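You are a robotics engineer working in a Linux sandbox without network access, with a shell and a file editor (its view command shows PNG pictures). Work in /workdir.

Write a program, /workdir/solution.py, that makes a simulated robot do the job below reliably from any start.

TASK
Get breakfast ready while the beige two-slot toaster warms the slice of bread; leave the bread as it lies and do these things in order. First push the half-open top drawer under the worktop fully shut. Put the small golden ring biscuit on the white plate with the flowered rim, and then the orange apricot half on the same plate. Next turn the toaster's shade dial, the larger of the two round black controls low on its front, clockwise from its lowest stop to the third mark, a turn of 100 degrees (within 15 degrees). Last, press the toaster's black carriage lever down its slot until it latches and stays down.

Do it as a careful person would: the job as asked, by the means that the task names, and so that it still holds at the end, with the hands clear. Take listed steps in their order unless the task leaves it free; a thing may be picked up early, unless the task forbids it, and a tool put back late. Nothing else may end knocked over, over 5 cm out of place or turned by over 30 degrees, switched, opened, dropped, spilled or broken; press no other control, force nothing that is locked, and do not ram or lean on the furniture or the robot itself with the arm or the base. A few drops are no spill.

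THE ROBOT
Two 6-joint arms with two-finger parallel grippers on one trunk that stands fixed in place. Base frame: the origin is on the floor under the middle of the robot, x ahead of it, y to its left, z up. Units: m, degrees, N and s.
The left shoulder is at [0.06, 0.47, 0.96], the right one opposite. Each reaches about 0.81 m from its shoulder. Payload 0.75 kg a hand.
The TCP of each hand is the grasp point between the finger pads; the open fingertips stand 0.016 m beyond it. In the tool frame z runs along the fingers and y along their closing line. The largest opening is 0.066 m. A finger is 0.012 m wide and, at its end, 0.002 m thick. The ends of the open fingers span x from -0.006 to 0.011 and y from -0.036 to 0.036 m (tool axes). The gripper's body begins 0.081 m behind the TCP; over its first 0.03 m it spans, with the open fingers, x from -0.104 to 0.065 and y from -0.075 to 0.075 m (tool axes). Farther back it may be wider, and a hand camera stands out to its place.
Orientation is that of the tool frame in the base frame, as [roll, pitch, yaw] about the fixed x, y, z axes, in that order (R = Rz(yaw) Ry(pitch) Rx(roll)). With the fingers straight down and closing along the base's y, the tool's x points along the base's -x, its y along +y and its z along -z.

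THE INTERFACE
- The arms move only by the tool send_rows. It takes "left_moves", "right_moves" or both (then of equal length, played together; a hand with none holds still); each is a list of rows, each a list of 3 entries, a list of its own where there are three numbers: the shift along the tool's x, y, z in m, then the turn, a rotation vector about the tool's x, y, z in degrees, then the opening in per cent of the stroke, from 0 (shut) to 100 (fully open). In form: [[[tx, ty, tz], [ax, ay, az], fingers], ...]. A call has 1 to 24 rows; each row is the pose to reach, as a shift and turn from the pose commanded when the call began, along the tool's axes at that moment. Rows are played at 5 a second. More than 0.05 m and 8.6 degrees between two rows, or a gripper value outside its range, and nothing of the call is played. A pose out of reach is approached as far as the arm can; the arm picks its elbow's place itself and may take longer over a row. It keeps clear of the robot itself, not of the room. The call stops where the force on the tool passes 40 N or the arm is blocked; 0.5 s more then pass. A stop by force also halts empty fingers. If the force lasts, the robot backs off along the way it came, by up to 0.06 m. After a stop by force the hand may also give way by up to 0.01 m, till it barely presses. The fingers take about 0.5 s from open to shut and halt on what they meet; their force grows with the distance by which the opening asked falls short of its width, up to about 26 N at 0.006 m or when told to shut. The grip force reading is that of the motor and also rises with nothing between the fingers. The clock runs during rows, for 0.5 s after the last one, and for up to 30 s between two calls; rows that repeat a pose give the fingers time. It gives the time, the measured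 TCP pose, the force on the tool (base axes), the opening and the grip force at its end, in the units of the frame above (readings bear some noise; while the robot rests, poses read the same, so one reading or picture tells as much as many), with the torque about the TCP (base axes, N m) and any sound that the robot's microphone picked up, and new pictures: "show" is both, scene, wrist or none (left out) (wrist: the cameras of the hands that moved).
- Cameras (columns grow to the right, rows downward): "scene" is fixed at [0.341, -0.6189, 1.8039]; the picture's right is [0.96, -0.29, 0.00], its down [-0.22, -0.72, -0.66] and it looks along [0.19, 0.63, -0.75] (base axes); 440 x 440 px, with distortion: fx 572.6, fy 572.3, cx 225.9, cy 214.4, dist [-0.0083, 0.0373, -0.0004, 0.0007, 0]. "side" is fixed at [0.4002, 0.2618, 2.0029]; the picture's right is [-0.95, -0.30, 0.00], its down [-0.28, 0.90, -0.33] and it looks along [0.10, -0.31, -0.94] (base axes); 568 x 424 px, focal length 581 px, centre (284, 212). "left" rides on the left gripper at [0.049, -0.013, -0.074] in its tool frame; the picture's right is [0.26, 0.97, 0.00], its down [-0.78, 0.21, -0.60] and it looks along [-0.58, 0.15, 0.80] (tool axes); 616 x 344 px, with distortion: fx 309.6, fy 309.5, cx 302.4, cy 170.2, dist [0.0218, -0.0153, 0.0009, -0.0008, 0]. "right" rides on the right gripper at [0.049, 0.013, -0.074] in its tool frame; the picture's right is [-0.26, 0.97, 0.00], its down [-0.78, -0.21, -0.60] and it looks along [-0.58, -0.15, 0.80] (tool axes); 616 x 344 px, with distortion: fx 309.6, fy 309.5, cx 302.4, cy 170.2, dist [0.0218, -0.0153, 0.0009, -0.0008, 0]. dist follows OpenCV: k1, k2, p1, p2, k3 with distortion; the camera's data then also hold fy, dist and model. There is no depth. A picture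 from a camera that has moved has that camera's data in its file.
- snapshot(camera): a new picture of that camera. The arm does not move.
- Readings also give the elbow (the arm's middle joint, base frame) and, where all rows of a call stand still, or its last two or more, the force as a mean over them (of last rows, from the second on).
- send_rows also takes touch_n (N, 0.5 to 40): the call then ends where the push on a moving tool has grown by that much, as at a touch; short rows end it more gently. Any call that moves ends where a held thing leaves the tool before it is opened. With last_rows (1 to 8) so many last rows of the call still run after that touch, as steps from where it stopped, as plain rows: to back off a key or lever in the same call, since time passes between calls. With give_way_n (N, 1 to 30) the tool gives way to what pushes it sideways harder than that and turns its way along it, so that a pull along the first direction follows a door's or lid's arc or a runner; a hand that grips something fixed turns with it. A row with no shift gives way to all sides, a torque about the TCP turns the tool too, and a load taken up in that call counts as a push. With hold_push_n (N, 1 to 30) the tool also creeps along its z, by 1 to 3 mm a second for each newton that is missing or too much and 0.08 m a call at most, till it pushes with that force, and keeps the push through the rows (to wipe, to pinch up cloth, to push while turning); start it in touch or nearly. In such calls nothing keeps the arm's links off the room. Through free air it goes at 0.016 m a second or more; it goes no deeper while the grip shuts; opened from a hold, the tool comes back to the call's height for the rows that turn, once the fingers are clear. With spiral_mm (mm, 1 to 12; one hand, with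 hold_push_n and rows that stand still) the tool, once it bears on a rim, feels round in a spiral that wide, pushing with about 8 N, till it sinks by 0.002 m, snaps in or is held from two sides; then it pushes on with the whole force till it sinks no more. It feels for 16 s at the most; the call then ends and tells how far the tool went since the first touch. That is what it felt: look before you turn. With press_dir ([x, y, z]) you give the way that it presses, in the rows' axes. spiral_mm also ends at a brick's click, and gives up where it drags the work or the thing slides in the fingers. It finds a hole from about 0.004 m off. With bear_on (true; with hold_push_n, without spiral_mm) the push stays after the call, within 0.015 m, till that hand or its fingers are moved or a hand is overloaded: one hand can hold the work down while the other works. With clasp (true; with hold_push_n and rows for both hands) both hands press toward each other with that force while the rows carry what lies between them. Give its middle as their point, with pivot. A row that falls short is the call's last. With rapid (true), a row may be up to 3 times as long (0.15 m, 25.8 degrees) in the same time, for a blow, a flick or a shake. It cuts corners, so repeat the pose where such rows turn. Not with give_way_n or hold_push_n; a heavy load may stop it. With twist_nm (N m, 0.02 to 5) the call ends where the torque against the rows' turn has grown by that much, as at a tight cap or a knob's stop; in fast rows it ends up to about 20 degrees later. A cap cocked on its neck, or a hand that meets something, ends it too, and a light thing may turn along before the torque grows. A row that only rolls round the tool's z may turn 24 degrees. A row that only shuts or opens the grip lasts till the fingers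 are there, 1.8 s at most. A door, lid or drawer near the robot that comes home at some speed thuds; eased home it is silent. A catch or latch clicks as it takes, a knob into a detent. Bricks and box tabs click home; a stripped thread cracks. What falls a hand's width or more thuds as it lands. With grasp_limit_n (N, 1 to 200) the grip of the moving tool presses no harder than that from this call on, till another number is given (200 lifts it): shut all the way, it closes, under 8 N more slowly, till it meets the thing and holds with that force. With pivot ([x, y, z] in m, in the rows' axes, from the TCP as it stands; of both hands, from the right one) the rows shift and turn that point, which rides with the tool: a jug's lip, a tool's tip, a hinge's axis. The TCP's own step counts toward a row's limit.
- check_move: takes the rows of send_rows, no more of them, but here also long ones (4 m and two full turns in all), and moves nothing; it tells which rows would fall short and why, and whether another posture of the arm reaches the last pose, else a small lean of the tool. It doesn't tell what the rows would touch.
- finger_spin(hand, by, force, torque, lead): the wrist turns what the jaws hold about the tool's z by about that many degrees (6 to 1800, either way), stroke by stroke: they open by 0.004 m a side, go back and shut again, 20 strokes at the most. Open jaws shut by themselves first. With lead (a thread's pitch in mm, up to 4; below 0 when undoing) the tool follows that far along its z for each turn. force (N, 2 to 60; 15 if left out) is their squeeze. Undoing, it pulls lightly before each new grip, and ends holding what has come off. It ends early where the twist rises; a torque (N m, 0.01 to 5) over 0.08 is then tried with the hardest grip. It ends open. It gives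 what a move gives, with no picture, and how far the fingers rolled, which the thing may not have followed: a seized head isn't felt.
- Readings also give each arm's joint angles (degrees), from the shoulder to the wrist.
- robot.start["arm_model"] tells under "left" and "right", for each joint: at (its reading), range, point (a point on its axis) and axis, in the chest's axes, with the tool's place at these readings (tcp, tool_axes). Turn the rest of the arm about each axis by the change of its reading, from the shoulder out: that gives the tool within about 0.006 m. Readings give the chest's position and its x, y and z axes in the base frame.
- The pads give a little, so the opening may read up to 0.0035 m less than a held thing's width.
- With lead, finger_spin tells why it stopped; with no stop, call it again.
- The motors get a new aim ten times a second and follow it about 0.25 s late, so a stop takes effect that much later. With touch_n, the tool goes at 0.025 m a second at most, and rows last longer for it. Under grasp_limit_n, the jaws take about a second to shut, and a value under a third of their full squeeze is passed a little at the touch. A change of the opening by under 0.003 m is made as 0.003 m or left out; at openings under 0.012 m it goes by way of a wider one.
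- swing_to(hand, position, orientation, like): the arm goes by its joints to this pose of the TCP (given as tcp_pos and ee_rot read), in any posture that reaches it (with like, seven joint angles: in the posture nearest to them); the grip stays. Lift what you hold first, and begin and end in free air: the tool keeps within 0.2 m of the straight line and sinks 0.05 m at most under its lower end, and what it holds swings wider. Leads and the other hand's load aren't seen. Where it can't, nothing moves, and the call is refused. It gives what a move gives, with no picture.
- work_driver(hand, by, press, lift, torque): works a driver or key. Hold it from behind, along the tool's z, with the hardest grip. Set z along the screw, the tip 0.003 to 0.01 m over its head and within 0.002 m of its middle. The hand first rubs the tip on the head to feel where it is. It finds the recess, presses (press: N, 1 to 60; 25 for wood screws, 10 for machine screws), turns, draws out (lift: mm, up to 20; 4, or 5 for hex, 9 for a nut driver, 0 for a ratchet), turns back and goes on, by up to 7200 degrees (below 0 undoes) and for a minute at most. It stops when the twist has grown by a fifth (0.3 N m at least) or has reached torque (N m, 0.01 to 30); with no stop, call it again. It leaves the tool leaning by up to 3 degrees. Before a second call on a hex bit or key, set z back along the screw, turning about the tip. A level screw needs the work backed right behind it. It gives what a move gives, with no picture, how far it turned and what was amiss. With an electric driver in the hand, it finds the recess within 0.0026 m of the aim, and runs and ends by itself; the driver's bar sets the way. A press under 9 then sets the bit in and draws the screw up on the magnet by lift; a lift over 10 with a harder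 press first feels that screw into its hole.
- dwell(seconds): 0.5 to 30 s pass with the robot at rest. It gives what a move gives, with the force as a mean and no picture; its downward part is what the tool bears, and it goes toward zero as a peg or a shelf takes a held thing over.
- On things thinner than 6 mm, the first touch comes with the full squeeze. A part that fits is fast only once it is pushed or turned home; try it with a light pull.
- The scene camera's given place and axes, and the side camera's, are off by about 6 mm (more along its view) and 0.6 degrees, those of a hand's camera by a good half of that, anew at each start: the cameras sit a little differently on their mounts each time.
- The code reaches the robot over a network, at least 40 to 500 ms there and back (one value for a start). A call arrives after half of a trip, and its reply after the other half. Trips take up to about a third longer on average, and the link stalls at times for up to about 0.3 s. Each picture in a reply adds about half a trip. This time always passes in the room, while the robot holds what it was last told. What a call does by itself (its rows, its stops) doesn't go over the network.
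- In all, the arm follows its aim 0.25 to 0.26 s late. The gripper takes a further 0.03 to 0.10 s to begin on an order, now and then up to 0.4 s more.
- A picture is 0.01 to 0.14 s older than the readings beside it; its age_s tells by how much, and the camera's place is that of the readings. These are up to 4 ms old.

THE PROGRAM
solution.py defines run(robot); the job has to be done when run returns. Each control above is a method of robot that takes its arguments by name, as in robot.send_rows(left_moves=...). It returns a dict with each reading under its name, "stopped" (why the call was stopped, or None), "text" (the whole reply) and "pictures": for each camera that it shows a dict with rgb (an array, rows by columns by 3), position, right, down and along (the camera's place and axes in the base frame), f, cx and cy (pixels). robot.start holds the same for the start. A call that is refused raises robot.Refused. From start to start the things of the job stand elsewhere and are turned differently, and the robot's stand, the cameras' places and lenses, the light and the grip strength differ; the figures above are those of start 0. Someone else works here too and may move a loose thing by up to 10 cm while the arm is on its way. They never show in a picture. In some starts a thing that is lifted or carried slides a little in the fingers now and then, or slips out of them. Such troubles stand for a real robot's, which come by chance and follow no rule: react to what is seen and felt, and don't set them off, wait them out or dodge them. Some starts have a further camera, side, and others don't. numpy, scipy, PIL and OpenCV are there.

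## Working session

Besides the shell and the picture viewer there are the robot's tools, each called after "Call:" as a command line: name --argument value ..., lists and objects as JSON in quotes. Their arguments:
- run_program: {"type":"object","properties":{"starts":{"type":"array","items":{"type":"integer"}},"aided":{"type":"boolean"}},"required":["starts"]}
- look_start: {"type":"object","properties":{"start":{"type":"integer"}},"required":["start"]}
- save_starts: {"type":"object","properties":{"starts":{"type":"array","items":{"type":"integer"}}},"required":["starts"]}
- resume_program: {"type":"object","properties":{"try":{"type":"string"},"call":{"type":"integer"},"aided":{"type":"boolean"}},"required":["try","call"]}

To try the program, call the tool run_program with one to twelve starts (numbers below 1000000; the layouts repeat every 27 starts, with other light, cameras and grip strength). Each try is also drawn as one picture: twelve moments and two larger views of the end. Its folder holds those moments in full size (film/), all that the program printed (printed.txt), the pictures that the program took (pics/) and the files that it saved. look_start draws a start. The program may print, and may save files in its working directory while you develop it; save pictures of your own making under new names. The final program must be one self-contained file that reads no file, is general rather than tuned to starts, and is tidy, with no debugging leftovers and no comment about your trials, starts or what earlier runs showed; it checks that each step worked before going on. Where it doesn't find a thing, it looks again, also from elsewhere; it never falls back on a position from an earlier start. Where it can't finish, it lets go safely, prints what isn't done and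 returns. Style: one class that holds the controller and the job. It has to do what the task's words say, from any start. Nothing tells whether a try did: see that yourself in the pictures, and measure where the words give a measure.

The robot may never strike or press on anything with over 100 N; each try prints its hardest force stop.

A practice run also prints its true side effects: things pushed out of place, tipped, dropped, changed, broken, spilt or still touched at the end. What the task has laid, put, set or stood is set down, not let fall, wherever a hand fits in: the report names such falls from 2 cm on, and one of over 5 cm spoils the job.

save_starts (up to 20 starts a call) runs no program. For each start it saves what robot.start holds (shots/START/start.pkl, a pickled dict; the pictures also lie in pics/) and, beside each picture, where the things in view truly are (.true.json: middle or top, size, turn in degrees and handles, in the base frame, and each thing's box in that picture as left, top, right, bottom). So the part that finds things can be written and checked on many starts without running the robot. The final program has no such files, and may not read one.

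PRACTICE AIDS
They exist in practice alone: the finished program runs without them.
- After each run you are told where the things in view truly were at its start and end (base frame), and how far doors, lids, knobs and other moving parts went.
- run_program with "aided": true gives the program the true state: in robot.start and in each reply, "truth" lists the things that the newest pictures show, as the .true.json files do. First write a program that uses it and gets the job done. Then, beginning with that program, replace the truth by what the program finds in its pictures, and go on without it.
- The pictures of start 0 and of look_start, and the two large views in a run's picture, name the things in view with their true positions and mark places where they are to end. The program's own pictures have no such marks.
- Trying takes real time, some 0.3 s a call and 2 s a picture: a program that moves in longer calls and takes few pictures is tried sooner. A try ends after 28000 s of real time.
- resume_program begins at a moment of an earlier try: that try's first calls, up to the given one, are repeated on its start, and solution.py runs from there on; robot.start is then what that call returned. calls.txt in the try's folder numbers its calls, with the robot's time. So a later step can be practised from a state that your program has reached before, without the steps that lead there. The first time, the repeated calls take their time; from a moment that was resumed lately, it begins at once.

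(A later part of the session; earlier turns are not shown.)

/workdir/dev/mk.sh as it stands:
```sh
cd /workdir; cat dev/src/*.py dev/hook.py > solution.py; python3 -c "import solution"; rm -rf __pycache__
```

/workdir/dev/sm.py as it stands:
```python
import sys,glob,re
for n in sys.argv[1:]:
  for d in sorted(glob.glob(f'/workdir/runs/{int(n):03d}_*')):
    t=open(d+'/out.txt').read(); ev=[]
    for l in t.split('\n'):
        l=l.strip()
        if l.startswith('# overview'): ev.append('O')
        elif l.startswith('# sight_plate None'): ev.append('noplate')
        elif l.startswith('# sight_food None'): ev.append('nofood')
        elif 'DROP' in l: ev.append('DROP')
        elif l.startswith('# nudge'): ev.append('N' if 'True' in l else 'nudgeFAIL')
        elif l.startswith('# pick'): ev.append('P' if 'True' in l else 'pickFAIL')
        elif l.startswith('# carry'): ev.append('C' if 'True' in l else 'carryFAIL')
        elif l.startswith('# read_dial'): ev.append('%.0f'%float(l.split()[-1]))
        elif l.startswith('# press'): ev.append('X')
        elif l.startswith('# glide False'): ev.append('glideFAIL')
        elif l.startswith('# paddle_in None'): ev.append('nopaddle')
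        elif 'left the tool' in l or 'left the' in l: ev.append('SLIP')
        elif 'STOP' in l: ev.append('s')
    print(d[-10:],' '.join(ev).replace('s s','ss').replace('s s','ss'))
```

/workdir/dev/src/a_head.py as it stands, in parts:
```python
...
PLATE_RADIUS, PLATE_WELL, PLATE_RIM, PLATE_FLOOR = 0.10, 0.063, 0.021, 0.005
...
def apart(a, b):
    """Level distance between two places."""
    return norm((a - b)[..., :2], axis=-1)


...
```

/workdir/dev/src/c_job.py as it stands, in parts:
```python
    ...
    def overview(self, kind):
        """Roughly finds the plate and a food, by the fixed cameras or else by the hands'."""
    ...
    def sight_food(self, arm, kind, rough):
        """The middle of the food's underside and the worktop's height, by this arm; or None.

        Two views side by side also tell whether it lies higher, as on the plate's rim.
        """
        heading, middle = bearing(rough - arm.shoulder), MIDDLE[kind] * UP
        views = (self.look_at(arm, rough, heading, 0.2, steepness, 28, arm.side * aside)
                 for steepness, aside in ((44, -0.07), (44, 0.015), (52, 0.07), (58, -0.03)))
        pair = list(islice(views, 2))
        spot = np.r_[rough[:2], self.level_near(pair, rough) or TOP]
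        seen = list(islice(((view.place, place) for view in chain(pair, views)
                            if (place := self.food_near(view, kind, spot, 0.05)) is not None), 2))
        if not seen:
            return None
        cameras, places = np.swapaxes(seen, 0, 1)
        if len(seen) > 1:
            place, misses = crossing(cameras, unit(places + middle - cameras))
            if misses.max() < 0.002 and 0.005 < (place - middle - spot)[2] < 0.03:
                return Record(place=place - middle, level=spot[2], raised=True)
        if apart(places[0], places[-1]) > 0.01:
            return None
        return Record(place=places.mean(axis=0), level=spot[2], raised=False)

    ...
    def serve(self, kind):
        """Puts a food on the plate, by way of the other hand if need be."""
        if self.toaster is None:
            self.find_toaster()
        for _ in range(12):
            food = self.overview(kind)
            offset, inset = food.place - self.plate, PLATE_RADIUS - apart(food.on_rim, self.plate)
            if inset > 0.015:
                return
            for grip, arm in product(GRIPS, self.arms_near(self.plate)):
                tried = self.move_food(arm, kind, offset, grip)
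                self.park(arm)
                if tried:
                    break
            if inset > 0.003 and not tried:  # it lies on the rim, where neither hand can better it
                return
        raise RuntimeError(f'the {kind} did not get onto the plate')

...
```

View /workdir/dev/a.png

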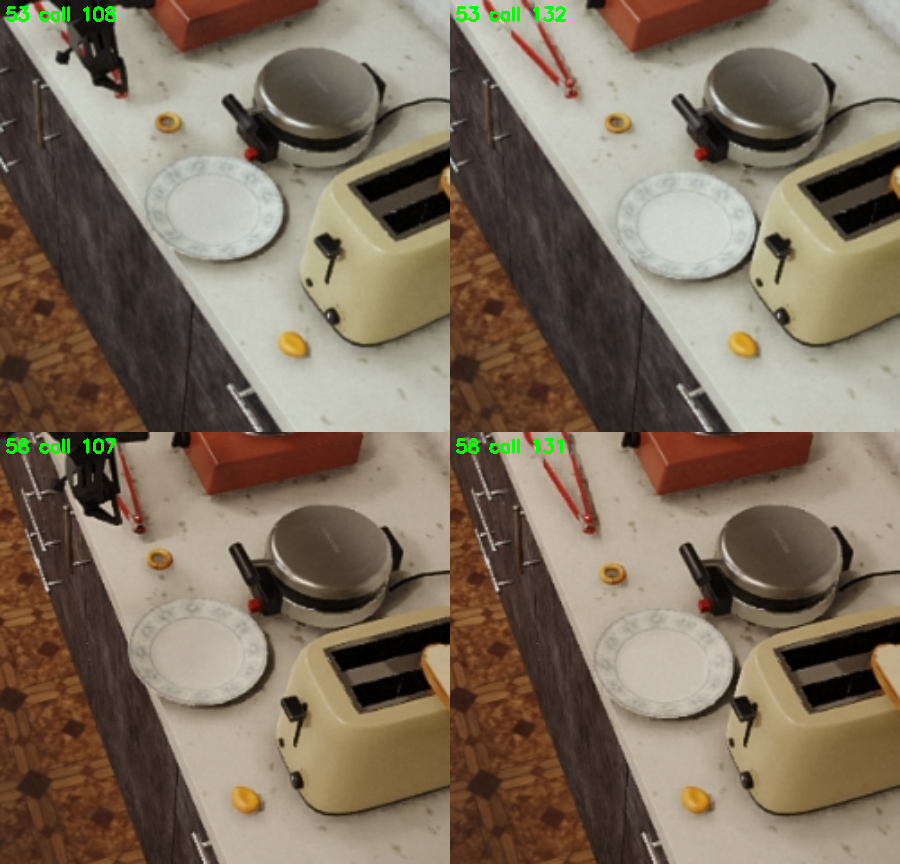

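```bash
cd /workdir/dev; python3 - <<'EOF'
def sub(f,a,b):
    t=open(f).read(); assert t.count(a)==1,(f,a,t.count(a)); open(f,'w').write(t.replace(a,b))
C='src/c_job.py'
sub(C,'0.005 < (place - middle - spot)[2] < 0.03','0.008 < (place - middle - spot)[2] < 0.03')
sub(C,'''        for _ in range(12):
            food = self.overview(kind)
            offset, inset = food.place - self.plate, PLATE_RADIUS - apart(food.on_rim, self.plate)
            if inset > 0.015:
                return
''','''        food = self.overview(kind)
        for _ in range(12):
            offset = food.place - self.plate
''')
sub(C,'''            if inset > 0.003 and not tried:  # it lies on the rim, where neither hand can better it
                return
''','''            food = self.overview(kind)
            margin = 0.015 if tried else 0.003  # the rim will do if neither hand can better that
            if apart(food.on_rim, self.plate) < PLATE_RADIUS - margin:
                return
''')
EOF
awk 'length>100{print FILENAME":"FNR": "length": "$0}' src/*.py; sed -n '/def pick/,/# ---- The toaster/p' src/c_job.py; sh mk.sh; cp -r src src_v29
```

```text
    def pick(self, arm, kind, food, stance):
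        """Takes the food by its sides. False if it is no longer there, or not held.

        The fingertips go down till they touch the worktop, which also tells its exact height.
        """
        place, axes = stance.place + food - stance.spot, stance.axes
        hover = hand_axes(stance.heading, min(stance.tilt, 50))
        back = 0.035 * UP - 0.045 * toward(stance.heading) + (axes - hover) @ TIP
        self.glide(arm, place + back, hover)
        seen = self.food_near(self.look(arm), kind, food, 0.018)
        if seen is None or abs(across := (seen - food) @ axes[:, 1]) > 0.007:
            return False
        if stance.opening < arm.opening:
            self.fingers(arm, stance.opening)
        place = place + across * axes[:, 1]
        if not (self.glide(arm, place + 0.012 * UP, axes, 0.012)
                and self.glide(arm, place - 0.003 * UP, axes, 0.004, touching=True)):
            return False
        width = self.fingers(arm, 0, GENTLE)
        if width < LEAST_WIDTH:
            self.fingers(arm, stance.opening)
            return False
        arm.load = Record(width=width, rise=self.pose(arm)[0][2] - stance.place[2])
        covered = PLATE_RADIUS + 0.038 - apart(food, self.plate)
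        if covered > 0 and stance.spot[2] < TOP + 0.014:  # out from under the rim
            self.shift(arm, covered * toward(bearing(food - self.plate)) + 0.004 * UP, 0.01)
        return True

    def carry(self, arm, stance):
        """Takes the food up, just high enough, and over a stance. False if it is lost or caught."""
        start, start_axes = self.pose(arm)
        over_rim = apart(np.linspace(start, stance.spot), self.plate).min() < PLATE_RADIUS + 0.04
        level = (TOP + arm.load.rise + 0.012 + over_rim * PLATE_RIM) * UP
        for place, axes, step in ((start, start_axes, 0.01), (stance.place, stance.axes, 0.015)):
            above = place * [1, 1, 0] + level - (axes @ TIP) * UP
            if not (self.glide(arm, above, axes, step) and self.width(arm) > LEAST_WIDTH
                    and self.pose(arm)[0][2] > above[2] - 0.013):
                return False
        return True

    def put(self, arm, place, axes):
        """Lowers the food from this pose till it all but touches, frees it and rises."""
        tip = place + axes @ TIP
        ground = np.interp(apart(tip, self.plate), *PLATE_PROFILE)
        place = place + (TOP + ground - tip[2]) * UP
        place[2] += arm.load.rise + 0.003 + max(0, -self.clearance(arm, place, axes, RELEASE))
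        for _ in range(2):
            if self.width(arm) > LEAST_WIDTH and self.pose(arm)[0][2] > place[2] + 0.003:
                self.glide(arm, place, axes, 0.004, touching=True)
        self.fingers(arm, arm.load.width + 0.014, GENTLE)
        arm.load = None
        self.shift(arm, 0.035 * UP - 0.01 * axes[:, 2], 0.01)

    def nudge(self, arm, food):
        """Strokes a leaning food off the plate's rim with the shut fingers. False if it cannot."""
        away = toward(bearing(food.place - self.plate))
        rim = np.r_[self.plate[:2], TOP + PLATE_RIM + 0.005] + PLATE_RADIUS * away
        stance = self.stance(arm, rim, 0, 60)
        if stance.gap < 0:
            return False
        place = rim + (food.level - TOP) * UP - stance.axes @ TIP
        self.fingers(arm, 0)
        return all(self.glide(arm, place + out * away + up * UP, stance.axes, 0.01)
                   for out, up in ((-0.03, 0.04), (-0.03, 0), (0.02, 0), (0.02, 0.04)))

    def move_food(self, arm, kind, offset, grip):
        """One try at the food at this offset from the plate. False if there is no way to it."""
        rough = self.plate + offset
        nearer = np.r_[rough[:2], TOP] - 0.015 * toward(bearing(rough - arm.shoulder))
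        if self.stance(arm, nearer, grip.opening, grip.swerve).gap < grip.hope:
            return False
        sightings, plate = self.plate_sightings(), self.sight_plate(arm)
        if plate is None:
            return True
        self.plate = plate
        food = self.sight_food(arm, kind, plate + offset)
        if self.plate_moved(sightings):
            return True
        if food is None:
            return False
        if food.raised and PLATE_RADIUS < apart(food.place, plate) < PLATE_RADIUS + 0.03:
            return self.nudge(arm, food)
        grasp = self.stance(arm, food.place + (TOP - food.level) * UP, grip.opening, grip.swerve)
        goal = self.goal(arm, food.place)
        if grasp.gap < grip.gap or goal is None:
            return False
        if self.pick(arm, kind, food.place, grasp):
            there = self.carry(arm, goal)
            if there and self.plate_moved(sightings):
                goal = self.goal(arm, food.place) or grasp
                there = self.carry(arm, goal)
            self.put(arm, *((goal.place, goal.axes) if there else self.pose(arm)))
        return True

    def serve(self, kind):
        """Puts a food on the plate, by way of the other hand if need be."""
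        if self.toaster is None:
            self.find_toaster()
        food = self.overview(kind)
        for _ in range(12):
            offset = food.place - self.plate
            for grip, arm in product(GRIPS, self.arms_near(self.plate)):
                tried = self.move_food(arm, kind, offset, grip)
                self.park(arm)
                if tried:
                    break
            food = self.overview(kind)
            margin = 0.015 if tried else 0.003  # the rim will do if neither hand can better that
            if apart(food.on_rim, self.plate) < PLATE_RADIUS - margin:
                return
        raise RuntimeError(f'the {kind} did not get onto the plate')

    # ---- The toaster
```

Call:
run_program --starts '[53,58,63,64,65,66,67,68,69,70,71,72]'

```text
start 53: the program ran to its end; ended at 425 s after 329 calls; force stops 0; side effects: none; picture: runs/029_start53/film.png
truly, at the start (base frame, m): top right sink run drawer middle [0.732, -0.206, 0.778], slid to 0.09 (shut 0.0, open 0.475); ring biscuit middle [0.688, 0.286, 0.915], turned 120.0 degrees; floral plate middle [0.66, 0.1, 0.92], turned 90.0 degrees; apricot half middle [0.638, -0.149, 0.918], turned -71.0 degrees; toaster browning dial middle [0.692, -0.15, 0.948], turned to 0.0 degrees (shut 0.0, open 250.0); toaster lever middle [0.801, -0.12, 1.036], slid to -0.0 (shut 0.0, open 0.076); tongs middle [0.635, 0.506, 0.925], turned 90.0 degrees
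truly, at the end (base frame, m): top right sink run drawer middle [0.822, -0.206, 0.778], slid to 0.0006 (shut 0.0, open 0.475); ring biscuit middle [0.635, 0.131, 0.92], turned 123.0 degrees; floral plate middle [0.66, 0.1, 0.92], turned 90.0 degrees; apricot half middle [0.649, 0.072, 0.923], turned -81.0 degrees; toaster browning dial middle [0.692, -0.15, 0.948], turned to 99.9 degrees (shut 0.0, open 250.0); toaster lever middle [0.801, -0.12, 0.961], slid to 0.0754 (shut 0.0, open 0.076); tongs middle [0.635, 0.506, 0.925], turned 90.0 degrees
truly, parts that move: top right sink run drawer slides from 0 (shut) to 475 (open) mm: 90 at the start, 0.6 to 90 on the way, 0.6 at the end; toaster browning dial turns from 0 (shut) to 250 (open) degrees: 0 at the start, 0 to 99.9 on the way, 99.9 at the end; toaster lever slides from 0 (shut) to 76 (open) mm: -0 at the start, -0 to 76 on the way, 75.4 at the end; right hot plate heat dial turns from 210 (shut) to 0 (open) degrees: 210 at the start, 210 to 210 on the way, 210 at the end; waffle iron switch slides from 0 (shut) to 14 (open) mm: -0 at the start, -0 to -0 on the way, -0 at the end; waffle iron lid turns from 0 (shut) to 102 (open) degrees: -0 at the start, -0 to -0 on the way, -0 at the end; toaster cancel button slides from 0 (shut) to 2 (open) mm: -0 at the start, -0 to -0 on the way, -0 at the end; blender speed dial turns from 0 (shut) to 120 (open) degrees: 0 at the start, 0 to 0 on the way, 0 at the end
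Breakfast is ready.

start 58: the program ran to its end; ended at 387 s after 327 calls; force stops 2, the hardest at 40 N; side effects: none; picture: runs/029_start58/film.png
truly, at the start (base frame, m): top right sink run drawer middle [0.732, -0.206, 0.778], slid to 0.09 (shut 0.0, open 0.475); ring biscuit middle [0.661, 0.305, 0.915], turned -122.0 degrees; floral plate middle [0.652, 0.108, 0.92], turned -90.0 degrees; apricot half middle [0.627, -0.14, 0.918], turned 125.0 degrees; toaster browning dial middle [0.692, -0.15, 0.948], turned to 0.0 degrees (shut 0.0, open 250.0); toaster lever middle [0.801, -0.12, 1.036], slid to -0.0 (shut 0.0, open 0.076); tongs middle [0.635, 0.506, 0.925], turned 90.0 degrees
truly, at the end (base frame, m): top right sink run drawer middle [0.822, -0.206, 0.778], slid to 0.0001 (shut 0.0, open 0.475); ring biscuit middle [0.637, 0.134, 0.92], turned -136.0 degrees; floral plate middle [0.652, 0.108, 0.92], turned -90.0 degrees; apricot half middle [0.638, 0.083, 0.923], turned 120.0 degrees; toaster browning dial middle [0.692, -0.15, 0.948], turned to 99.8 degrees (shut 0.0, open 250.0); toaster lever middle [0.801, -0.12, 0.961], slid to 0.0754 (shut 0.0, open 0.076); tongs middle [0.635, 0.506, 0.925], turned 90.0 degrees
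truly, parts that move: top right sink run drawer slides from 0 (shut) to 475 (open) mm: 90 at the start, 0.1 to 90 on the way, 0.1 at the end; toaster browning dial turns from 0 (shut) to 250 (open) degrees: 0 at the start, 0 to 99.8 on the way, 99.8 at the end; toaster lever slides from 0 (shut) to 76 (open) mm: -0 at the start, -0 to 76 on the way, 75.4 at the end; right hot plate heat dial turns from 210 (shut) to 0 (open) degrees: 210 at the start, 210 to 210 on the way, 210 at the end; waffle iron switch slides from 0 (shut) to 14 (open) mm: -0 at the start, -0 to -0 on the way, -0 at the end; waffle iron lid turns from 0 (shut) to 102 (open) degrees: -0 at the start, -0 to -0 on the way, -0 at the end; toaster cancel button slides from 0 (shut) to 2 (open) mm: -0 at the start, -0 to -0 on the way, -0 at the end; blender speed dial turns from 0 (shut) to 120 (open) degrees: 0 at the start, 0 to 0 on the way, 0 at the end
Breakfast is ready.

start 63: the program ran to its end; ended at 305 s after 286 calls; force stops 1, the hardest at 40 N; side effects: none; picture: runs/029_start63/film.png
truly, at the start (base frame, m): top right sink run drawer middle [0.732, -0.206, 0.778], slid to 0.09 (shut 0.0, open 0.475); ring biscuit middle [0.601, 0.28, 0.915], turned 114.0 degrees; floral plate middle [0.66, 0.1, 0.92], turned 90.0 degrees; apricot half middle [0.599, -0.073, 0.918], turned 55.0 degrees; toaster browning dial middle [0.692, -0.15, 0.948], turned to 0.0 degrees (shut 0.0, open 250.0); toaster lever middle [0.801, -0.12, 1.036], slid to -0.0 (shut 0.0, open 0.076); tongs middle [0.635, 0.506, 0.925], turned 90.0 degrees
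truly, at the end (base frame, m): top right sink run drawer middle [0.822, -0.206, 0.778], slid to 0.0001 (shut 0.0, open 0.475); ring biscuit middle [0.641, 0.13, 0.92], turned 103.0 degrees; floral plate middle [0.66, 0.1, 0.92], turned 90.0 degrees; apricot half middle [0.645, 0.074, 0.923], turned 56.0 degrees; toaster browning dial middle [0.692, -0.151, 0.948], turned to 99.9 degrees (shut 0.0, open 250.0); toaster lever middle [0.801, -0.12, 0.961], slid to 0.0754 (shut 0.0, open 0.076); tongs middle [0.635, 0.506, 0.925], turned 90.0 degrees
truly, parts that move: top right sink run drawer slides from 0 (shut) to 475 (open) mm: 90 at the start, 0 to 90 on the way, 0.1 at the end; toaster browning dial turns from 0 (shut) to 250 (open) degrees: 0 at the start, 0 to 99.9 on the way, 99.9 at the end; toaster lever slides from 0 (shut) to 76 (open) mm: -0 at the start, -0 to 76 on the way, 75.4 at the end; right hot plate heat dial turns from 210 (shut) to 0 (open) degrees: 210 at the start, 210 to 210 on the way, 210 at the end; waffle iron switch slides from 0 (shut) to 14 (open) mm: -0 at the start, -0 to -0 on the way, -0 at the end; toaster cancel button slides from 0 (shut) to 2 (open) mm: -0 at the start, -0 to -0 on the way, -0 at the end; waffle iron lid turns from 0 (shut) to 102 (open) degrees: -0 at the start, -0 to -0 on the way, -0 at the end; blender speed dial turns from 0 (shut) to 120 (open) degrees: 0 at the start, 0 to 0 on the way, 0 at the end
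Breakfast is ready.

start 64: the program ran to its end; ended at 341 s after 321 calls; force stops 0; side effects: none; picture: runs/029_start64/film.png
truly, at the start (base frame, m): top right sink run drawer middle [0.732, -0.206, 0.778], slid to 0.09 (shut 0.0, open 0.475); ring biscuit middle [0.646, 0.279, 0.915], turned -51.0 degrees; floral plate middle [0.66, 0.1, 0.92], turned 90.0 degrees; apricot half middle [0.607, -0.154, 0.918], turned 136.0 degrees; toaster browning dial middle [0.692, -0.15, 0.948], turned to 0.0 degrees (shut 0.0, open 250.0); toaster lever middle [0.801, -0.12, 1.036], slid to -0.0 (shut 0.0, open 0.076); tongs middle [0.635, 0.506, 0.925], turned 90.0 degrees
truly, at the end (base frame, m): top right sink run drawer middle [0.822, -0.206, 0.778], slid to 0.0 (shut 0.0, open 0.475); ring biscuit middle [0.646, 0.125, 0.92], turned -59.0 degrees; floral plate middle [0.66, 0.1, 0.92], turned 90.0 degrees; apricot half middle [0.649, 0.075, 0.923], turned 119.0 degrees; toaster browning dial middle [0.692, -0.15, 0.948], turned to 100.2 degrees (shut 0.0, open 250.0); toaster lever middle [0.801, -0.12, 0.961], slid to 0.0754 (shut 0.0, open 0.076); tongs middle [0.635, 0.506, 0.925], turned 90.0 degrees
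truly, parts that move: top right sink run drawer slides from 0 (shut) to 475 (open) mm: 90 at the start, -0 to 90 on the way, 0 at the end; toaster browning dial turns from 0 (shut) to 250 (open) degrees: 0 at the start, 0 to 100.5 on the way, 100.2 at the end; toaster lever slides from 0 (shut) to 76 (open) mm: -0 at the start, -0 to 76 on the way, 75.4 at the end; right hot plate heat dial turns from 210 (shut) to 0 (open) degrees: 210 at the start, 210 to 210 on the way, 210 at the end; waffle iron switch slides from 0 (shut) to 14 (open) mm: -0 at the start, -0 to -0 on the way, -0 at the end; toaster cancel button slides from 0 (shut) to 2 (open) mm: -0 at the start, -0 to -0 on the way, -0 at the end; waffle iron lid turns from 0 (shut) to 102 (open) degrees: -0 at the start, -0 to -0 on the way, -0 at the end; blender speed dial turns from 0 (shut) to 120 (open) degrees: 0 at the start, 0 to 0 on the way, 0 at the end
Breakfast is ready.

start 65: the program ran to its end; ended at 372 s after 327 calls; force stops 2, the hardest at 40 N; side effects: none; picture: runs/029_start65/film.png
truly, at the start (base frame, m): top right sink run drawer middle [0.732, -0.206, 0.778], slid to 0.09 (shut 0.0, open 0.475); ring biscuit middle [0.723, 0.308, 0.915], turned 15.0 degrees; floral plate middle [0.66, 0.1, 0.92], turned 90.0 degrees; apricot half middle [0.622, -0.087, 0.918], turned -62.0 degrees; toaster browning dial middle [0.692, -0.15, 0.948], turned to 0.0 degrees (shut 0.0, open 250.0); toaster lever middle [0.801, -0.12, 1.036], slid to -0.0 (shut 0.0, open 0.076); tongs middle [0.635, 0.506, 0.925], turned 90.0 degrees
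truly, at the end (base frame, m): top right sink run drawer middle [0.822, -0.206, 0.778], slid to 0.0001 (shut 0.0, open 0.475); ring biscuit middle [0.646, 0.129, 0.92], turned 0.0 degrees; floral plate middle [0.66, 0.1, 0.92], turned 90.0 degrees; apricot half middle [0.644, 0.076, 0.923], turned -53.0 degrees; toaster browning dial middle [0.692, -0.15, 0.948], turned to 100.0 degrees (shut 0.0, open 250.0); toaster lever middle [0.801, -0.12, 0.961], slid to 0.0754 (shut 0.0, open 0.076); tongs middle [0.635, 0.506, 0.925], turned 90.0 degrees
truly, parts that move: top right sink run drawer slides from 0 (shut) to 475 (open) mm: 90 at the start, 0.1 to 90 on the way, 0.1 at the end; toaster browning dial turns from 0 (shut) to 250 (open) degrees: 0 at the start, 0 to 100 on the way, 100 at the end; toaster lever slides from 0 (shut) to 76 (open) mm: -0 at the start, -0 to 76 on the way, 75.4 at the end; right hot plate heat dial turns from 210 (shut) to 0 (open) degrees: 210 at the start, 210 to 210 on the way, 210 at the end; waffle iron switch slides from 0 (shut) to 14 (open) mm: -0 at the start, -0 to -0 on the way, -0 at the end; toaster cancel button slides from 0 (shut) to 2 (open) mm: -0 at the start, -0 to -0 on the way, -0 at the end; waffle iron lid turns from 0 (shut) to 102 (open) degrees: -0 at the start, -0 to -0 on the way, -0 at the end; blender speed dial turns from 0 (shut) to 120 (open) degrees: 0 at the start, 0 to 0 on the way, 0 at the end
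Breakfast is ready.

start 66: the program ran to its end; ended at 339 s after 324 calls; force stops 0; side effects: none; picture: runs/029_start66/film.png
truly, at the start (base frame, m): top right sink run drawer middle [0.732, -0.206, 0.778], slid to 0.09 (shut 0.0, open 0.475); ring biscuit middle [0.613, 0.279, 0.915], turned 37.0 degrees; floral plate middle [0.66, 0.1, 0.92], turned 90.0 degrees; apricot half middle [0.613, -0.124, 0.918], turned 56.0 degrees; toaster browning dial middle [0.692, -0.15, 0.948], turned to 0.0 degrees (shut 0.0, open 250.0); toaster lever middle [0.801, -0.12, 1.036], slid to -0.0 (shut 0.0, open 0.076); tongs middle [0.635, 0.506, 0.925], turned 90.0 degrees
truly, at the end (base frame, m): top right sink run drawer middle [0.822, -0.206, 0.778], slid to 0.0 (shut 0.0, open 0.475); ring biscuit middle [0.641, 0.127, 0.92], turned 26.0 degrees; floral plate middle [0.66, 0.1, 0.92], turned 90.0 degrees; apricot half middle [0.642, 0.075, 0.923], turned 48.0 degrees; toaster browning dial middle [0.692, -0.15, 0.948], turned to 100.0 degrees (shut 0.0, open 250.0); toaster lever middle [0.801, -0.12, 0.961], slid to 0.0754 (shut 0.0, open 0.076); tongs middle [0.635, 0.506, 0.925], turned 90.0 degrees
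truly, parts that move: top right sink run drawer slides from 0 (shut) to 475 (open) mm: 90 at the start, 0 to 90 on the way, 0 at the end; toaster browning dial turns from 0 (shut) to 250 (open) degrees: 0 at the start, 0 to 100.1 on the way, 100 at the end; toaster lever slides from 0 (shut) to 76 (open) mm: -0 at the start, -0 to 76 on the way, 75.4 at the end; right hot plate heat dial turns from 210 (shut) to 0 (open) degrees: 210 at the start, 210 to 210 on the way, 210 at the end; waffle iron switch slides from 0 (shut) to 14 (open) mm: -0 at the start, -0 to -0 on the way, -0 at the end; toaster cancel button slides from 0 (shut) to 2 (open) mm: -0 at the start, -0 to -0 on the way, -0 at the end; waffle iron lid turns from 0 (shut) to 102 (open) degrees: -0 at the start, -0 to -0 on the way, -0 at the end; blender speed dial turns from 0 (shut) to 120 (open) degrees: 0 at the start, 0 to 0 on the way, 0 at the end
Breakfast is ready.

start 67: the program ran to its end; ended at 378 s after 327 calls; force stops 0; side effects: none; picture: runs/029_start67/film.png
truly, at the start (base frame, m): top right sink run drawer middle [0.732, -0.206, 0.778], slid to 0.09 (shut 0.0, open 0.475); ring biscuit middle [0.724, 0.292, 0.915], turned 80.0 degrees; floral plate middle [0.66, 0.1, 0.92], turned 90.0 degrees; apricot half middle [0.656, -0.108, 0.918], turned 137.0 degrees; toaster browning dial middle [0.692, -0.15, 0.948], turned to 0.0 degrees (shut 0.0, open 250.0); toaster lever middle [0.801, -0.12, 1.036], slid to -0.0 (shut 0.0, open 0.076); tongs middle [0.635, 0.506, 0.925], turned 90.0 degrees
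truly, at the end (base frame, m): top right sink run drawer middle [0.822, -0.206, 0.778], slid to 0.0 (shut 0.0, open 0.475); ring biscuit middle [0.656, 0.13, 0.92], turned 60.0 degrees; floral plate middle [0.66, 0.1, 0.92], turned 90.0 degrees; apricot half middle [0.649, 0.077, 0.923], turned 150.0 degrees; toaster browning dial middle [0.692, -0.15, 0.948], turned to 99.9 degrees (shut 0.0, open 250.0); toaster lever middle [0.801, -0.12, 0.961], slid to 0.0754 (shut 0.0, open 0.076); tongs middle [0.635, 0.506, 0.925], turned 90.0 degrees
truly, parts that move: top right sink run drawer slides from 0 (shut) to 475 (open) mm: 90 at the start, 0 to 90 on the way, 0 at the end; toaster browning dial turns from 0 (shut) to 250 (open) degrees: 0 at the start, 0 to 99.9 on the way, 99.9 at the end; toaster lever slides from 0 (shut) to 76 (open) mm: -0 at the start, -0 to 76 on the way, 75.4 at the end; right hot plate heat dial turns from 210 (shut) to 0 (open) degrees: 210 at the start, 210 to 210 on the way, 210 at the end; waffle iron switch slides from 0 (shut) to 14 (open) mm: -0 at the start, -0 to -0 on the way, -0 at the end; toaster cancel button slides from 0 (shut) to 2 (open) mm: -0 at the start, -0 to -0 on the way, -0 at the end; waffle iron lid turns from 0 (shut) to 102 (open) degrees: -0 at the start, -0 to -0 on the way, -0 at the end; blender speed dial turns from 0 (shut) to 120 (open) degrees: 0 at the start, 0 to 0 on the way, 0 at the end
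Breakfast is ready.

start 68: the program ran to its end; ended at 392 s after 283 calls; force stops 0; side effects: none; picture: runs/029_start68/film.png
truly, at the start (base frame, m): top right sink run drawer middle [0.732, -0.206, 0.778], slid to 0.09 (shut 0.0, open 0.475); ring biscuit middle [0.606, 0.32, 0.915], turned 127.0 degrees; floral plate middle [0.66, 0.1, 0.92], turned 90.0 degrees; apricot half middle [0.602, -0.093, 0.918], turned 31.0 degrees; toaster browning dial middle [0.692, -0.15, 0.948], turned to 0.0 degrees (shut 0.0, open 250.0); toaster lever middle [0.801, -0.12, 1.036], slid to -0.0 (shut 0.0, open 0.076); tongs middle [0.635, 0.506, 0.925], turned 90.0 degrees
truly, at the end (base frame, m): top right sink run drawer middle [0.822, -0.206, 0.778], slid to 0.0 (shut 0.0, open 0.475); ring biscuit middle [0.636, 0.133, 0.92], turned 118.0 degrees; floral plate middle [0.66, 0.1, 0.92], turned 90.0 degrees; apricot half middle [0.64, 0.078, 0.923], turned 40.0 degrees; toaster browning dial middle [0.692, -0.15, 0.948], turned to 100.0 degrees (shut 0.0, open 250.0); toaster lever middle [0.801, -0.12, 0.961], slid to 0.0754 (shut 0.0, open 0.076); tongs middle [0.635, 0.506, 0.925], turned 90.0 degrees
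truly, parts that move: top right sink run drawer slides from 0 (shut) to 475 (open) mm: 90 at the start, 0 to 90 on the way, 0 at the end; toaster browning dial turns from 0 (shut) to 250 (open) degrees: 0 at the start, 0 to 100 on the way, 100 at the end; toaster lever slides from 0 (shut) to 76 (open) mm: -0 at the start, -0 to 76 on the way, 75.4 at the end; right hot plate heat dial turns from 210 (shut) to 0 (open) degrees: 210 at the start, 210 to 210 on the way, 210 at the end; waffle iron switch slides from 0 (shut) to 14 (open) mm: -0 at the start, -0 to -0 on the way, -0 at the end; toaster cancel button slides from 0 (shut) to 2 (open) mm: -0 at the start, -0 to -0 on the way, -0 at the end; waffle iron lid turns from 0 (shut) to 102 (open) degrees: -0 at the start, -0 to -0 on the way, -0 at the end; blender speed dial turns from 0 (shut) to 120 (open) degrees: 0 at the start, 0 to 0 on the way, 0 at the end
Breakfast is ready.

start 69: the program ran to its end; ended at 366 s after 302 calls; force stops 1, the hardest at 40 N; side effects: none; picture: runs/029_start69/film.png
truly, at the start (base frame, m): top right sink run drawer middle [0.732, -0.206, 0.778], slid to 0.09 (shut 0.0, open 0.475); ring biscuit middle [0.635, 0.269, 0.915], turned 160.0 degrees; floral plate middle [0.66, 0.1, 0.92], turned 90.0 degrees; apricot half middle [0.613, -0.057, 0.918], turned -93.0 degrees; toaster browning dial middle [0.692, -0.15, 0.948], turned to 0.0 degrees (shut 0.0, open 250.0); toaster lever middle [0.801, -0.12, 1.036], slid to -0.0 (shut 0.0, open 0.076); tongs middle [0.635, 0.506, 0.925], turned 90.0 degrees
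truly, at the end (base frame, m): top right sink run drawer middle [0.822, -0.206, 0.778], slid to 0.0001 (shut 0.0, open 0.475); ring biscuit middle [0.645, 0.128, 0.92], turned 149.0 degrees; floral plate middle [0.66, 0.1, 0.92], turned 90.0 degrees; apricot half middle [0.647, 0.074, 0.923], turned -99.0 degrees; toaster browning dial middle [0.692, -0.15, 0.948], turned to 99.8 degrees (shut 0.0, open 250.0); toaster lever middle [0.801, -0.12, 0.961], slid to 0.0754 (shut 0.0, open 0.076); tongs middle [0.635, 0.506, 0.925], turned 90.0 degrees
truly, parts that move: top right sink run drawer slides from 0 (shut) to 475 (open) mm: 90 at the start, 0.1 to 90 on the way, 0.1 at the end; toaster browning dial turns from 0 (shut) to 250 (open) degrees: 0 at the start, 0 to 99.8 on the way, 99.8 at the end; toaster lever slides from 0 (shut) to 76 (open) mm: -0 at the start, -0 to 76 on the way, 75.4 at the end; right hot plate heat dial turns from 210 (shut) to 0 (open) degrees: 210 at the start, 210 to 210 on the way, 210 at the end; waffle iron switch slides from 0 (shut) to 14 (open) mm: -0 at the start, -0 to -0 on the way, -0 at the end; toaster cancel button slides from 0 (shut) to 2 (open) mm: -0 at the start, -0 to -0 on the way, -0 at the end; waffle iron lid turns from 0 (shut) to 102 (open) degrees: -0 at the start, -0 to -0 on the way, -0 at the end; blender speed dial turns from 0 (shut) to 120 (open) degrees: 0 at the start, 0 to 0 on the way, 0 at the end
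Breakfast is ready.

start 70: the program ran to its end; ended at 370 s after 343 calls; force stops 2, the hardest at 40 N; side effects: none; picture: runs/029_start70/film.png
truly, at the start (base frame, m): top right sink run drawer middle [0.732, -0.206, 0.778], slid to 0.09 (shut 0.0, open 0.475); ring biscuit middle [0.709, 0.264, 0.915], turned -180.0 degrees; floral plate middle [0.66, 0.1, 0.92], turned 90.0 degrees; apricot half middle [0.6, -0.112, 0.918], turned -50.0 degrees; toaster browning dial middle [0.692, -0.15, 0.948], turned to 0.0 degrees (shut 0.0, open 250.0); toaster lever middle [0.801, -0.12, 1.036], slid to -0.0 (shut 0.0, open 0.076); tongs middle [0.635, 0.506, 0.925], turned 90.0 degrees
truly, at the end (base frame, m): top right sink run drawer middle [0.822, -0.206, 0.778], slid to 0.0 (shut 0.0, open 0.475); ring biscuit middle [0.641, 0.13, 0.92], turned 178.0 degrees; floral plate middle [0.66, 0.1, 0.92], turned 90.0 degrees; apricot half middle [0.649, 0.073, 0.923], turned -56.0 degrees; toaster browning dial middle [0.692, -0.15, 0.948], turned to 99.8 degrees (shut 0.0, open 250.0); toaster lever middle [0.801, -0.12, 0.961], slid to 0.0754 (shut 0.0, open 0.076); tongs middle [0.635, 0.506, 0.925], turned 90.0 degrees
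truly, parts that move: top right sink run drawer slides from 0 (shut) to 475 (open) mm: 90 at the start, 0 to 90 on the way, 0 at the end; toaster browning dial turns from 0 (shut) to 250 (open) degrees: 0 at the start, 0 to 99.8 on the way, 99.8 at the end; toaster lever slides from 0 (shut) to 76 (open) mm: -0 at the start, -0 to 76 on the way, 75.4 at the end; right hot plate heat dial turns from 210 (shut) to 0 (open) degrees: 210 at the start, 210 to 210 on the way, 210 at the end; waffle iron switch slides from 0 (shut) to 14 (open) mm: -0 at the start, -0 to -0 on the way, -0 at the end; waffle iron lid turns from 0 (shut) to 102 (open) degrees: -0 at the start, -0 to -0 on the way, -0 at the end; toaster cancel button slides from 0 (shut) to 2 (open) mm: -0 at the start, -0 to -0 on the way, -0 at the end; blender speed dial turns from 0 (shut) to 120 (open) degrees: 0 at the start, 0 to 0 on the way, 0 at the end
Breakfast is ready.

start 71: the program ran to its end; ended at 372 s after 321 calls; force stops 0; side effects: none; picture: runs/029_start71/film.png
truly, at the start (base frame, m): top right sink run drawer middle [0.732, -0.206, 0.778], slid to 0.09 (shut 0.0, open 0.475); ring biscuit middle [0.716, 0.329, 0.915], turned 45.0 degrees; floral plate middle [0.66, 0.1, 0.92], turned 90.0 degrees; apricot half middle [0.637, -0.138, 0.918], turned 17.0 degrees; toaster browning dial middle [0.692, -0.15, 0.948], turned to 0.0 degrees (shut 0.0, open 250.0); toaster lever middle [0.801, -0.12, 1.036], slid to -0.0 (shut 0.0, open 0.076); tongs middle [0.635, 0.506, 0.925], turned 90.0 degrees
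truly, at the end (base frame, m): top right sink run drawer middle [0.822, -0.206, 0.778], slid to 0.0 (shut 0.0, open 0.475); ring biscuit middle [0.64, 0.13, 0.92], turned 26.0 degrees; floral plate middle [0.66, 0.1, 0.92], turned 90.0 degrees; apricot half middle [0.655, 0.076, 0.923], turned 27.0 degrees; toaster browning dial middle [0.692, -0.15, 0.948], turned to 99.9 degrees (shut 0.0, open 250.0); toaster lever middle [0.801, -0.12, 0.961], slid to 0.0754 (shut 0.0, open 0.076); tongs middle [0.635, 0.506, 0.925], turned 90.0 degrees
truly, parts that move: top right sink run drawer slides from 0 (shut) to 475 (open) mm: 90 at the start, 0 to 90 on the way, 0 at the end; toaster browning dial turns from 0 (shut) to 250 (open) degrees: 0 at the start, 0 to 99.9 on the way, 99.9 at the end; toaster lever slides from 0 (shut) to 76 (open) mm: -0 at the start, -0 to 76 on the way, 75.4 at the end; right hot plate heat dial turns from 210 (shut) to 0 (open) degrees: 210 at the start, 210 to 210 on the way, 210 at the end; waffle iron switch slides from 0 (shut) to 14 (open) mm: -0 at the start, -0 to -0 on the way, -0 at the end; waffle iron lid turns from 0 (shut) to 102 (open) degrees: -0 at the start, -0 to -0 on the way, -0 at the end; toaster cancel button slides from 0 (shut) to 2 (open) mm: -0 at the start, -0 to -0 on the way, -0 at the end; blender speed dial turns from 0 (shut) to 120 (open) degrees: 0 at the start, 0 to 0 on the way, 0 at the end
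Breakfast is ready.

start 72: the program ran to its end; ended at 331 s after 291 calls; force stops 2, the hardest at 40 N; side effects: none; picture: runs/029_start72/film.png
truly, at the start (base frame, m): top right sink run drawer middle [0.732, -0.206, 0.778], slid to 0.09 (shut 0.0, open 0.475); ring biscuit middle [0.676, 0.284, 0.915], turned -128.0 degrees; floral plate middle [0.66, 0.1, 0.92], turned 90.0 degrees; apricot half middle [0.612, -0.088, 0.918], turned -147.0 degrees; toaster browning dial middle [0.692, -0.15, 0.948], turned to 0.0 degrees (shut 0.0, open 250.0); toaster lever middle [0.801, -0.12, 1.036], slid to -0.0 (shut 0.0, open 0.076); tongs middle [0.635, 0.506, 0.925], turned 90.0 degrees
truly, at the end (base frame, m): top right sink run drawer middle [0.822, -0.206, 0.778], slid to 0.0001 (shut 0.0, open 0.475); ring biscuit middle [0.64, 0.127, 0.92], turned -141.0 degrees; floral plate middle [0.66, 0.1, 0.92], turned 90.0 degrees; apricot half middle [0.675, 0.066, 0.923], turned -147.0 degrees; toaster browning dial middle [0.692, -0.15, 0.948], turned to 99.9 degrees (shut 0.0, open 250.0); toaster lever middle [0.801, -0.12, 0.961], slid to 0.0754 (shut 0.0, open 0.076); tongs middle [0.635, 0.506, 0.925], turned 90.0 degrees
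truly, parts that move: top right sink run drawer slides from 0 (shut) to 475 (open) mm: 90 at the start, 0.1 to 90 on the way, 0.1 at the end; toaster browning dial turns from 0 (shut) to 250 (open) degrees: 0 at the start, 0 to 99.9 on the way, 99.9 at the end; toaster lever slides from 0 (shut) to 76 (open) mm: -0 at the start, -0 to 76 on the way, 75.4 at the end; right hot plate heat dial turns from 210 (shut) to 0 (open) degrees: 210 at the start, 210 to 210 on the way, 210 at the end; waffle iron switch slides from 0 (shut) to 14 (open) mm: -0 at the start, -0 to -0 on the way, -0 at the end; waffle iron lid turns from 0 (shut) to 102 (open) degrees: -0 at the start, -0 to -0 on the way, -0 at the end; toaster cancel button slides from 0 (shut) to 2 (open) mm: -0 at the start, -0 to -0 on the way, -0 at the end; blender speed dial turns from 0 (shut) to 120 (open) degrees: 0 at the start, 0 to 0 on the way, 0 at the end
Breakfast is ready.
```

```bash
cd /workdir/dev; python3 sm.py 29; python3 - <<'EOF'
import pickle,glob,re
for d in sorted(glob.glob('/workdir/runs/02[79]_*'))+['/workdir/runs/028_start53']:
    L=[l for l in open(d+'/out.txt') if 'press<shut_drawer' in l and 'steady' not in l]
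    print(d[-12:],len(L),' | '.join(re.sub(r'.*shut_drawer \[ *(\S+).*F \[ *(\S+).*? w \S+ \S+',r'\1 F\2',l).strip()[:34] for l in L[-3:]))
EOF
```

```text
29_start53 X O P C SLIP O O P C O P C O -0 33 67 100 X
29_start58 X O P C O O P C O P C ss O -2 35 67 101 X
29_start63 X O P C O O P C s O -0 32 69 100 X
29_start64 X O P C O O P C O P C O 0 34 68 101 X
29_start65 X O P C O O P C O P C ss O 1 30 64 100 X
29_start66 X O P C O O P C O P C O 1 33 70 101 X
29_start67 X O P C O O P C O P C O -1 34 68 100 X
29_start68 X O P C O O P C O -3 36 69 101 X
29_start69 X O P C O O P s C O 1 34 66 101 X
29_start70 X O P ss C O O P C O P C O -0 32 68 100 X
29_start71 X O P C O O P C O P C O -1 32 66 99 X
29_start72 X O P C O O P C ss O -0 35 67 100 X
27_start1003 19 576.2 F-16. | 584.3 F-14. | 594.6 F-12. heard: click
7_start10240 18 568.2 F-17. | 576.8 F-14. | 586.5 F-12. heard: click
_start123456 18 580.4 F-17. | 590. F-11. | 599.7 F-11. heard: click
_start250019 19 582.1 F-19. | 593.2 F-13. | 600.1 F-19. heard: click
27_start2517 19 583.7 F-16. | 594.5 F-12. | 597.8 F-2. STOP  in row 1 (right h
7_start33331 18 578.3 F-19. | 587.3 F-12. | 595.1 F-14. heard: click
_start404044 18 582.3 F-17. | 590.3 F-14. | 598.9 F-12. heard: click
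_start512345 18 573. F-17. | 581. F-13. | 592.4 F-12. heard: click
_start700007 17 569.3 F-16. | 577. F-17. | 588.8 F-12. heard: click
7_start77778 19 579.2 F-18. | 590.4 F-11. | 598.4 F-13. heard: click
_start864213 19 576. F-17. | 585.6 F-11. | 595.5 F-13. heard: click
_start999983 18 577.6 F-18. | 586.4 F-14. | 594. F-14. heard: click
/029_start53 19 579. F-18. | 587.3 F-16. | 597.7 F-16. heard: click
/029_start58 18 570.8 F-17. | 578.4 F-17. | 590.7 F-11. heard: click
/029_start63 17 570.8 F-18. | 577. F-18. | 590.2 F-12. heard: click
/029_start64 18 584.5 F-16. | 592.1 F-13. | 600.7 F-17. heard: click
/029_start65 18 577.1 F-18. | 587.9 F-13. | 596.2 F-14. heard: click
/029_start66 18 581. F-17. | 591.4 F-10. | 599.8 F-11. heard: click
/029_start67 18 576.6 F-17. | 586.6 F-14. | 595.1 F-14. heard: click
/029_start68 18 572.2 F-17. | 579.2 F-16. | 591.5 F-13. heard: click
/029_start69 18 568.8 F-17. | 575.7 F-16. | 586.8 F-12. heard: click
/029_start70 19 579.5 F-18. | 586.9 F-16. | 599.7 F-12. heard: click
/029_start71 17 570.1 F-15. | 577.3 F-16. | 587.9 F-10. heard: click
/029_start72 17 575.3 F-17. | 582.2 F-15. | 592.4 F-13. heard: click
/028_start53 19 582.9 F-18. | 594.7 F-13. | 598.4 F0. STOP  in row 1 (right ha
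```

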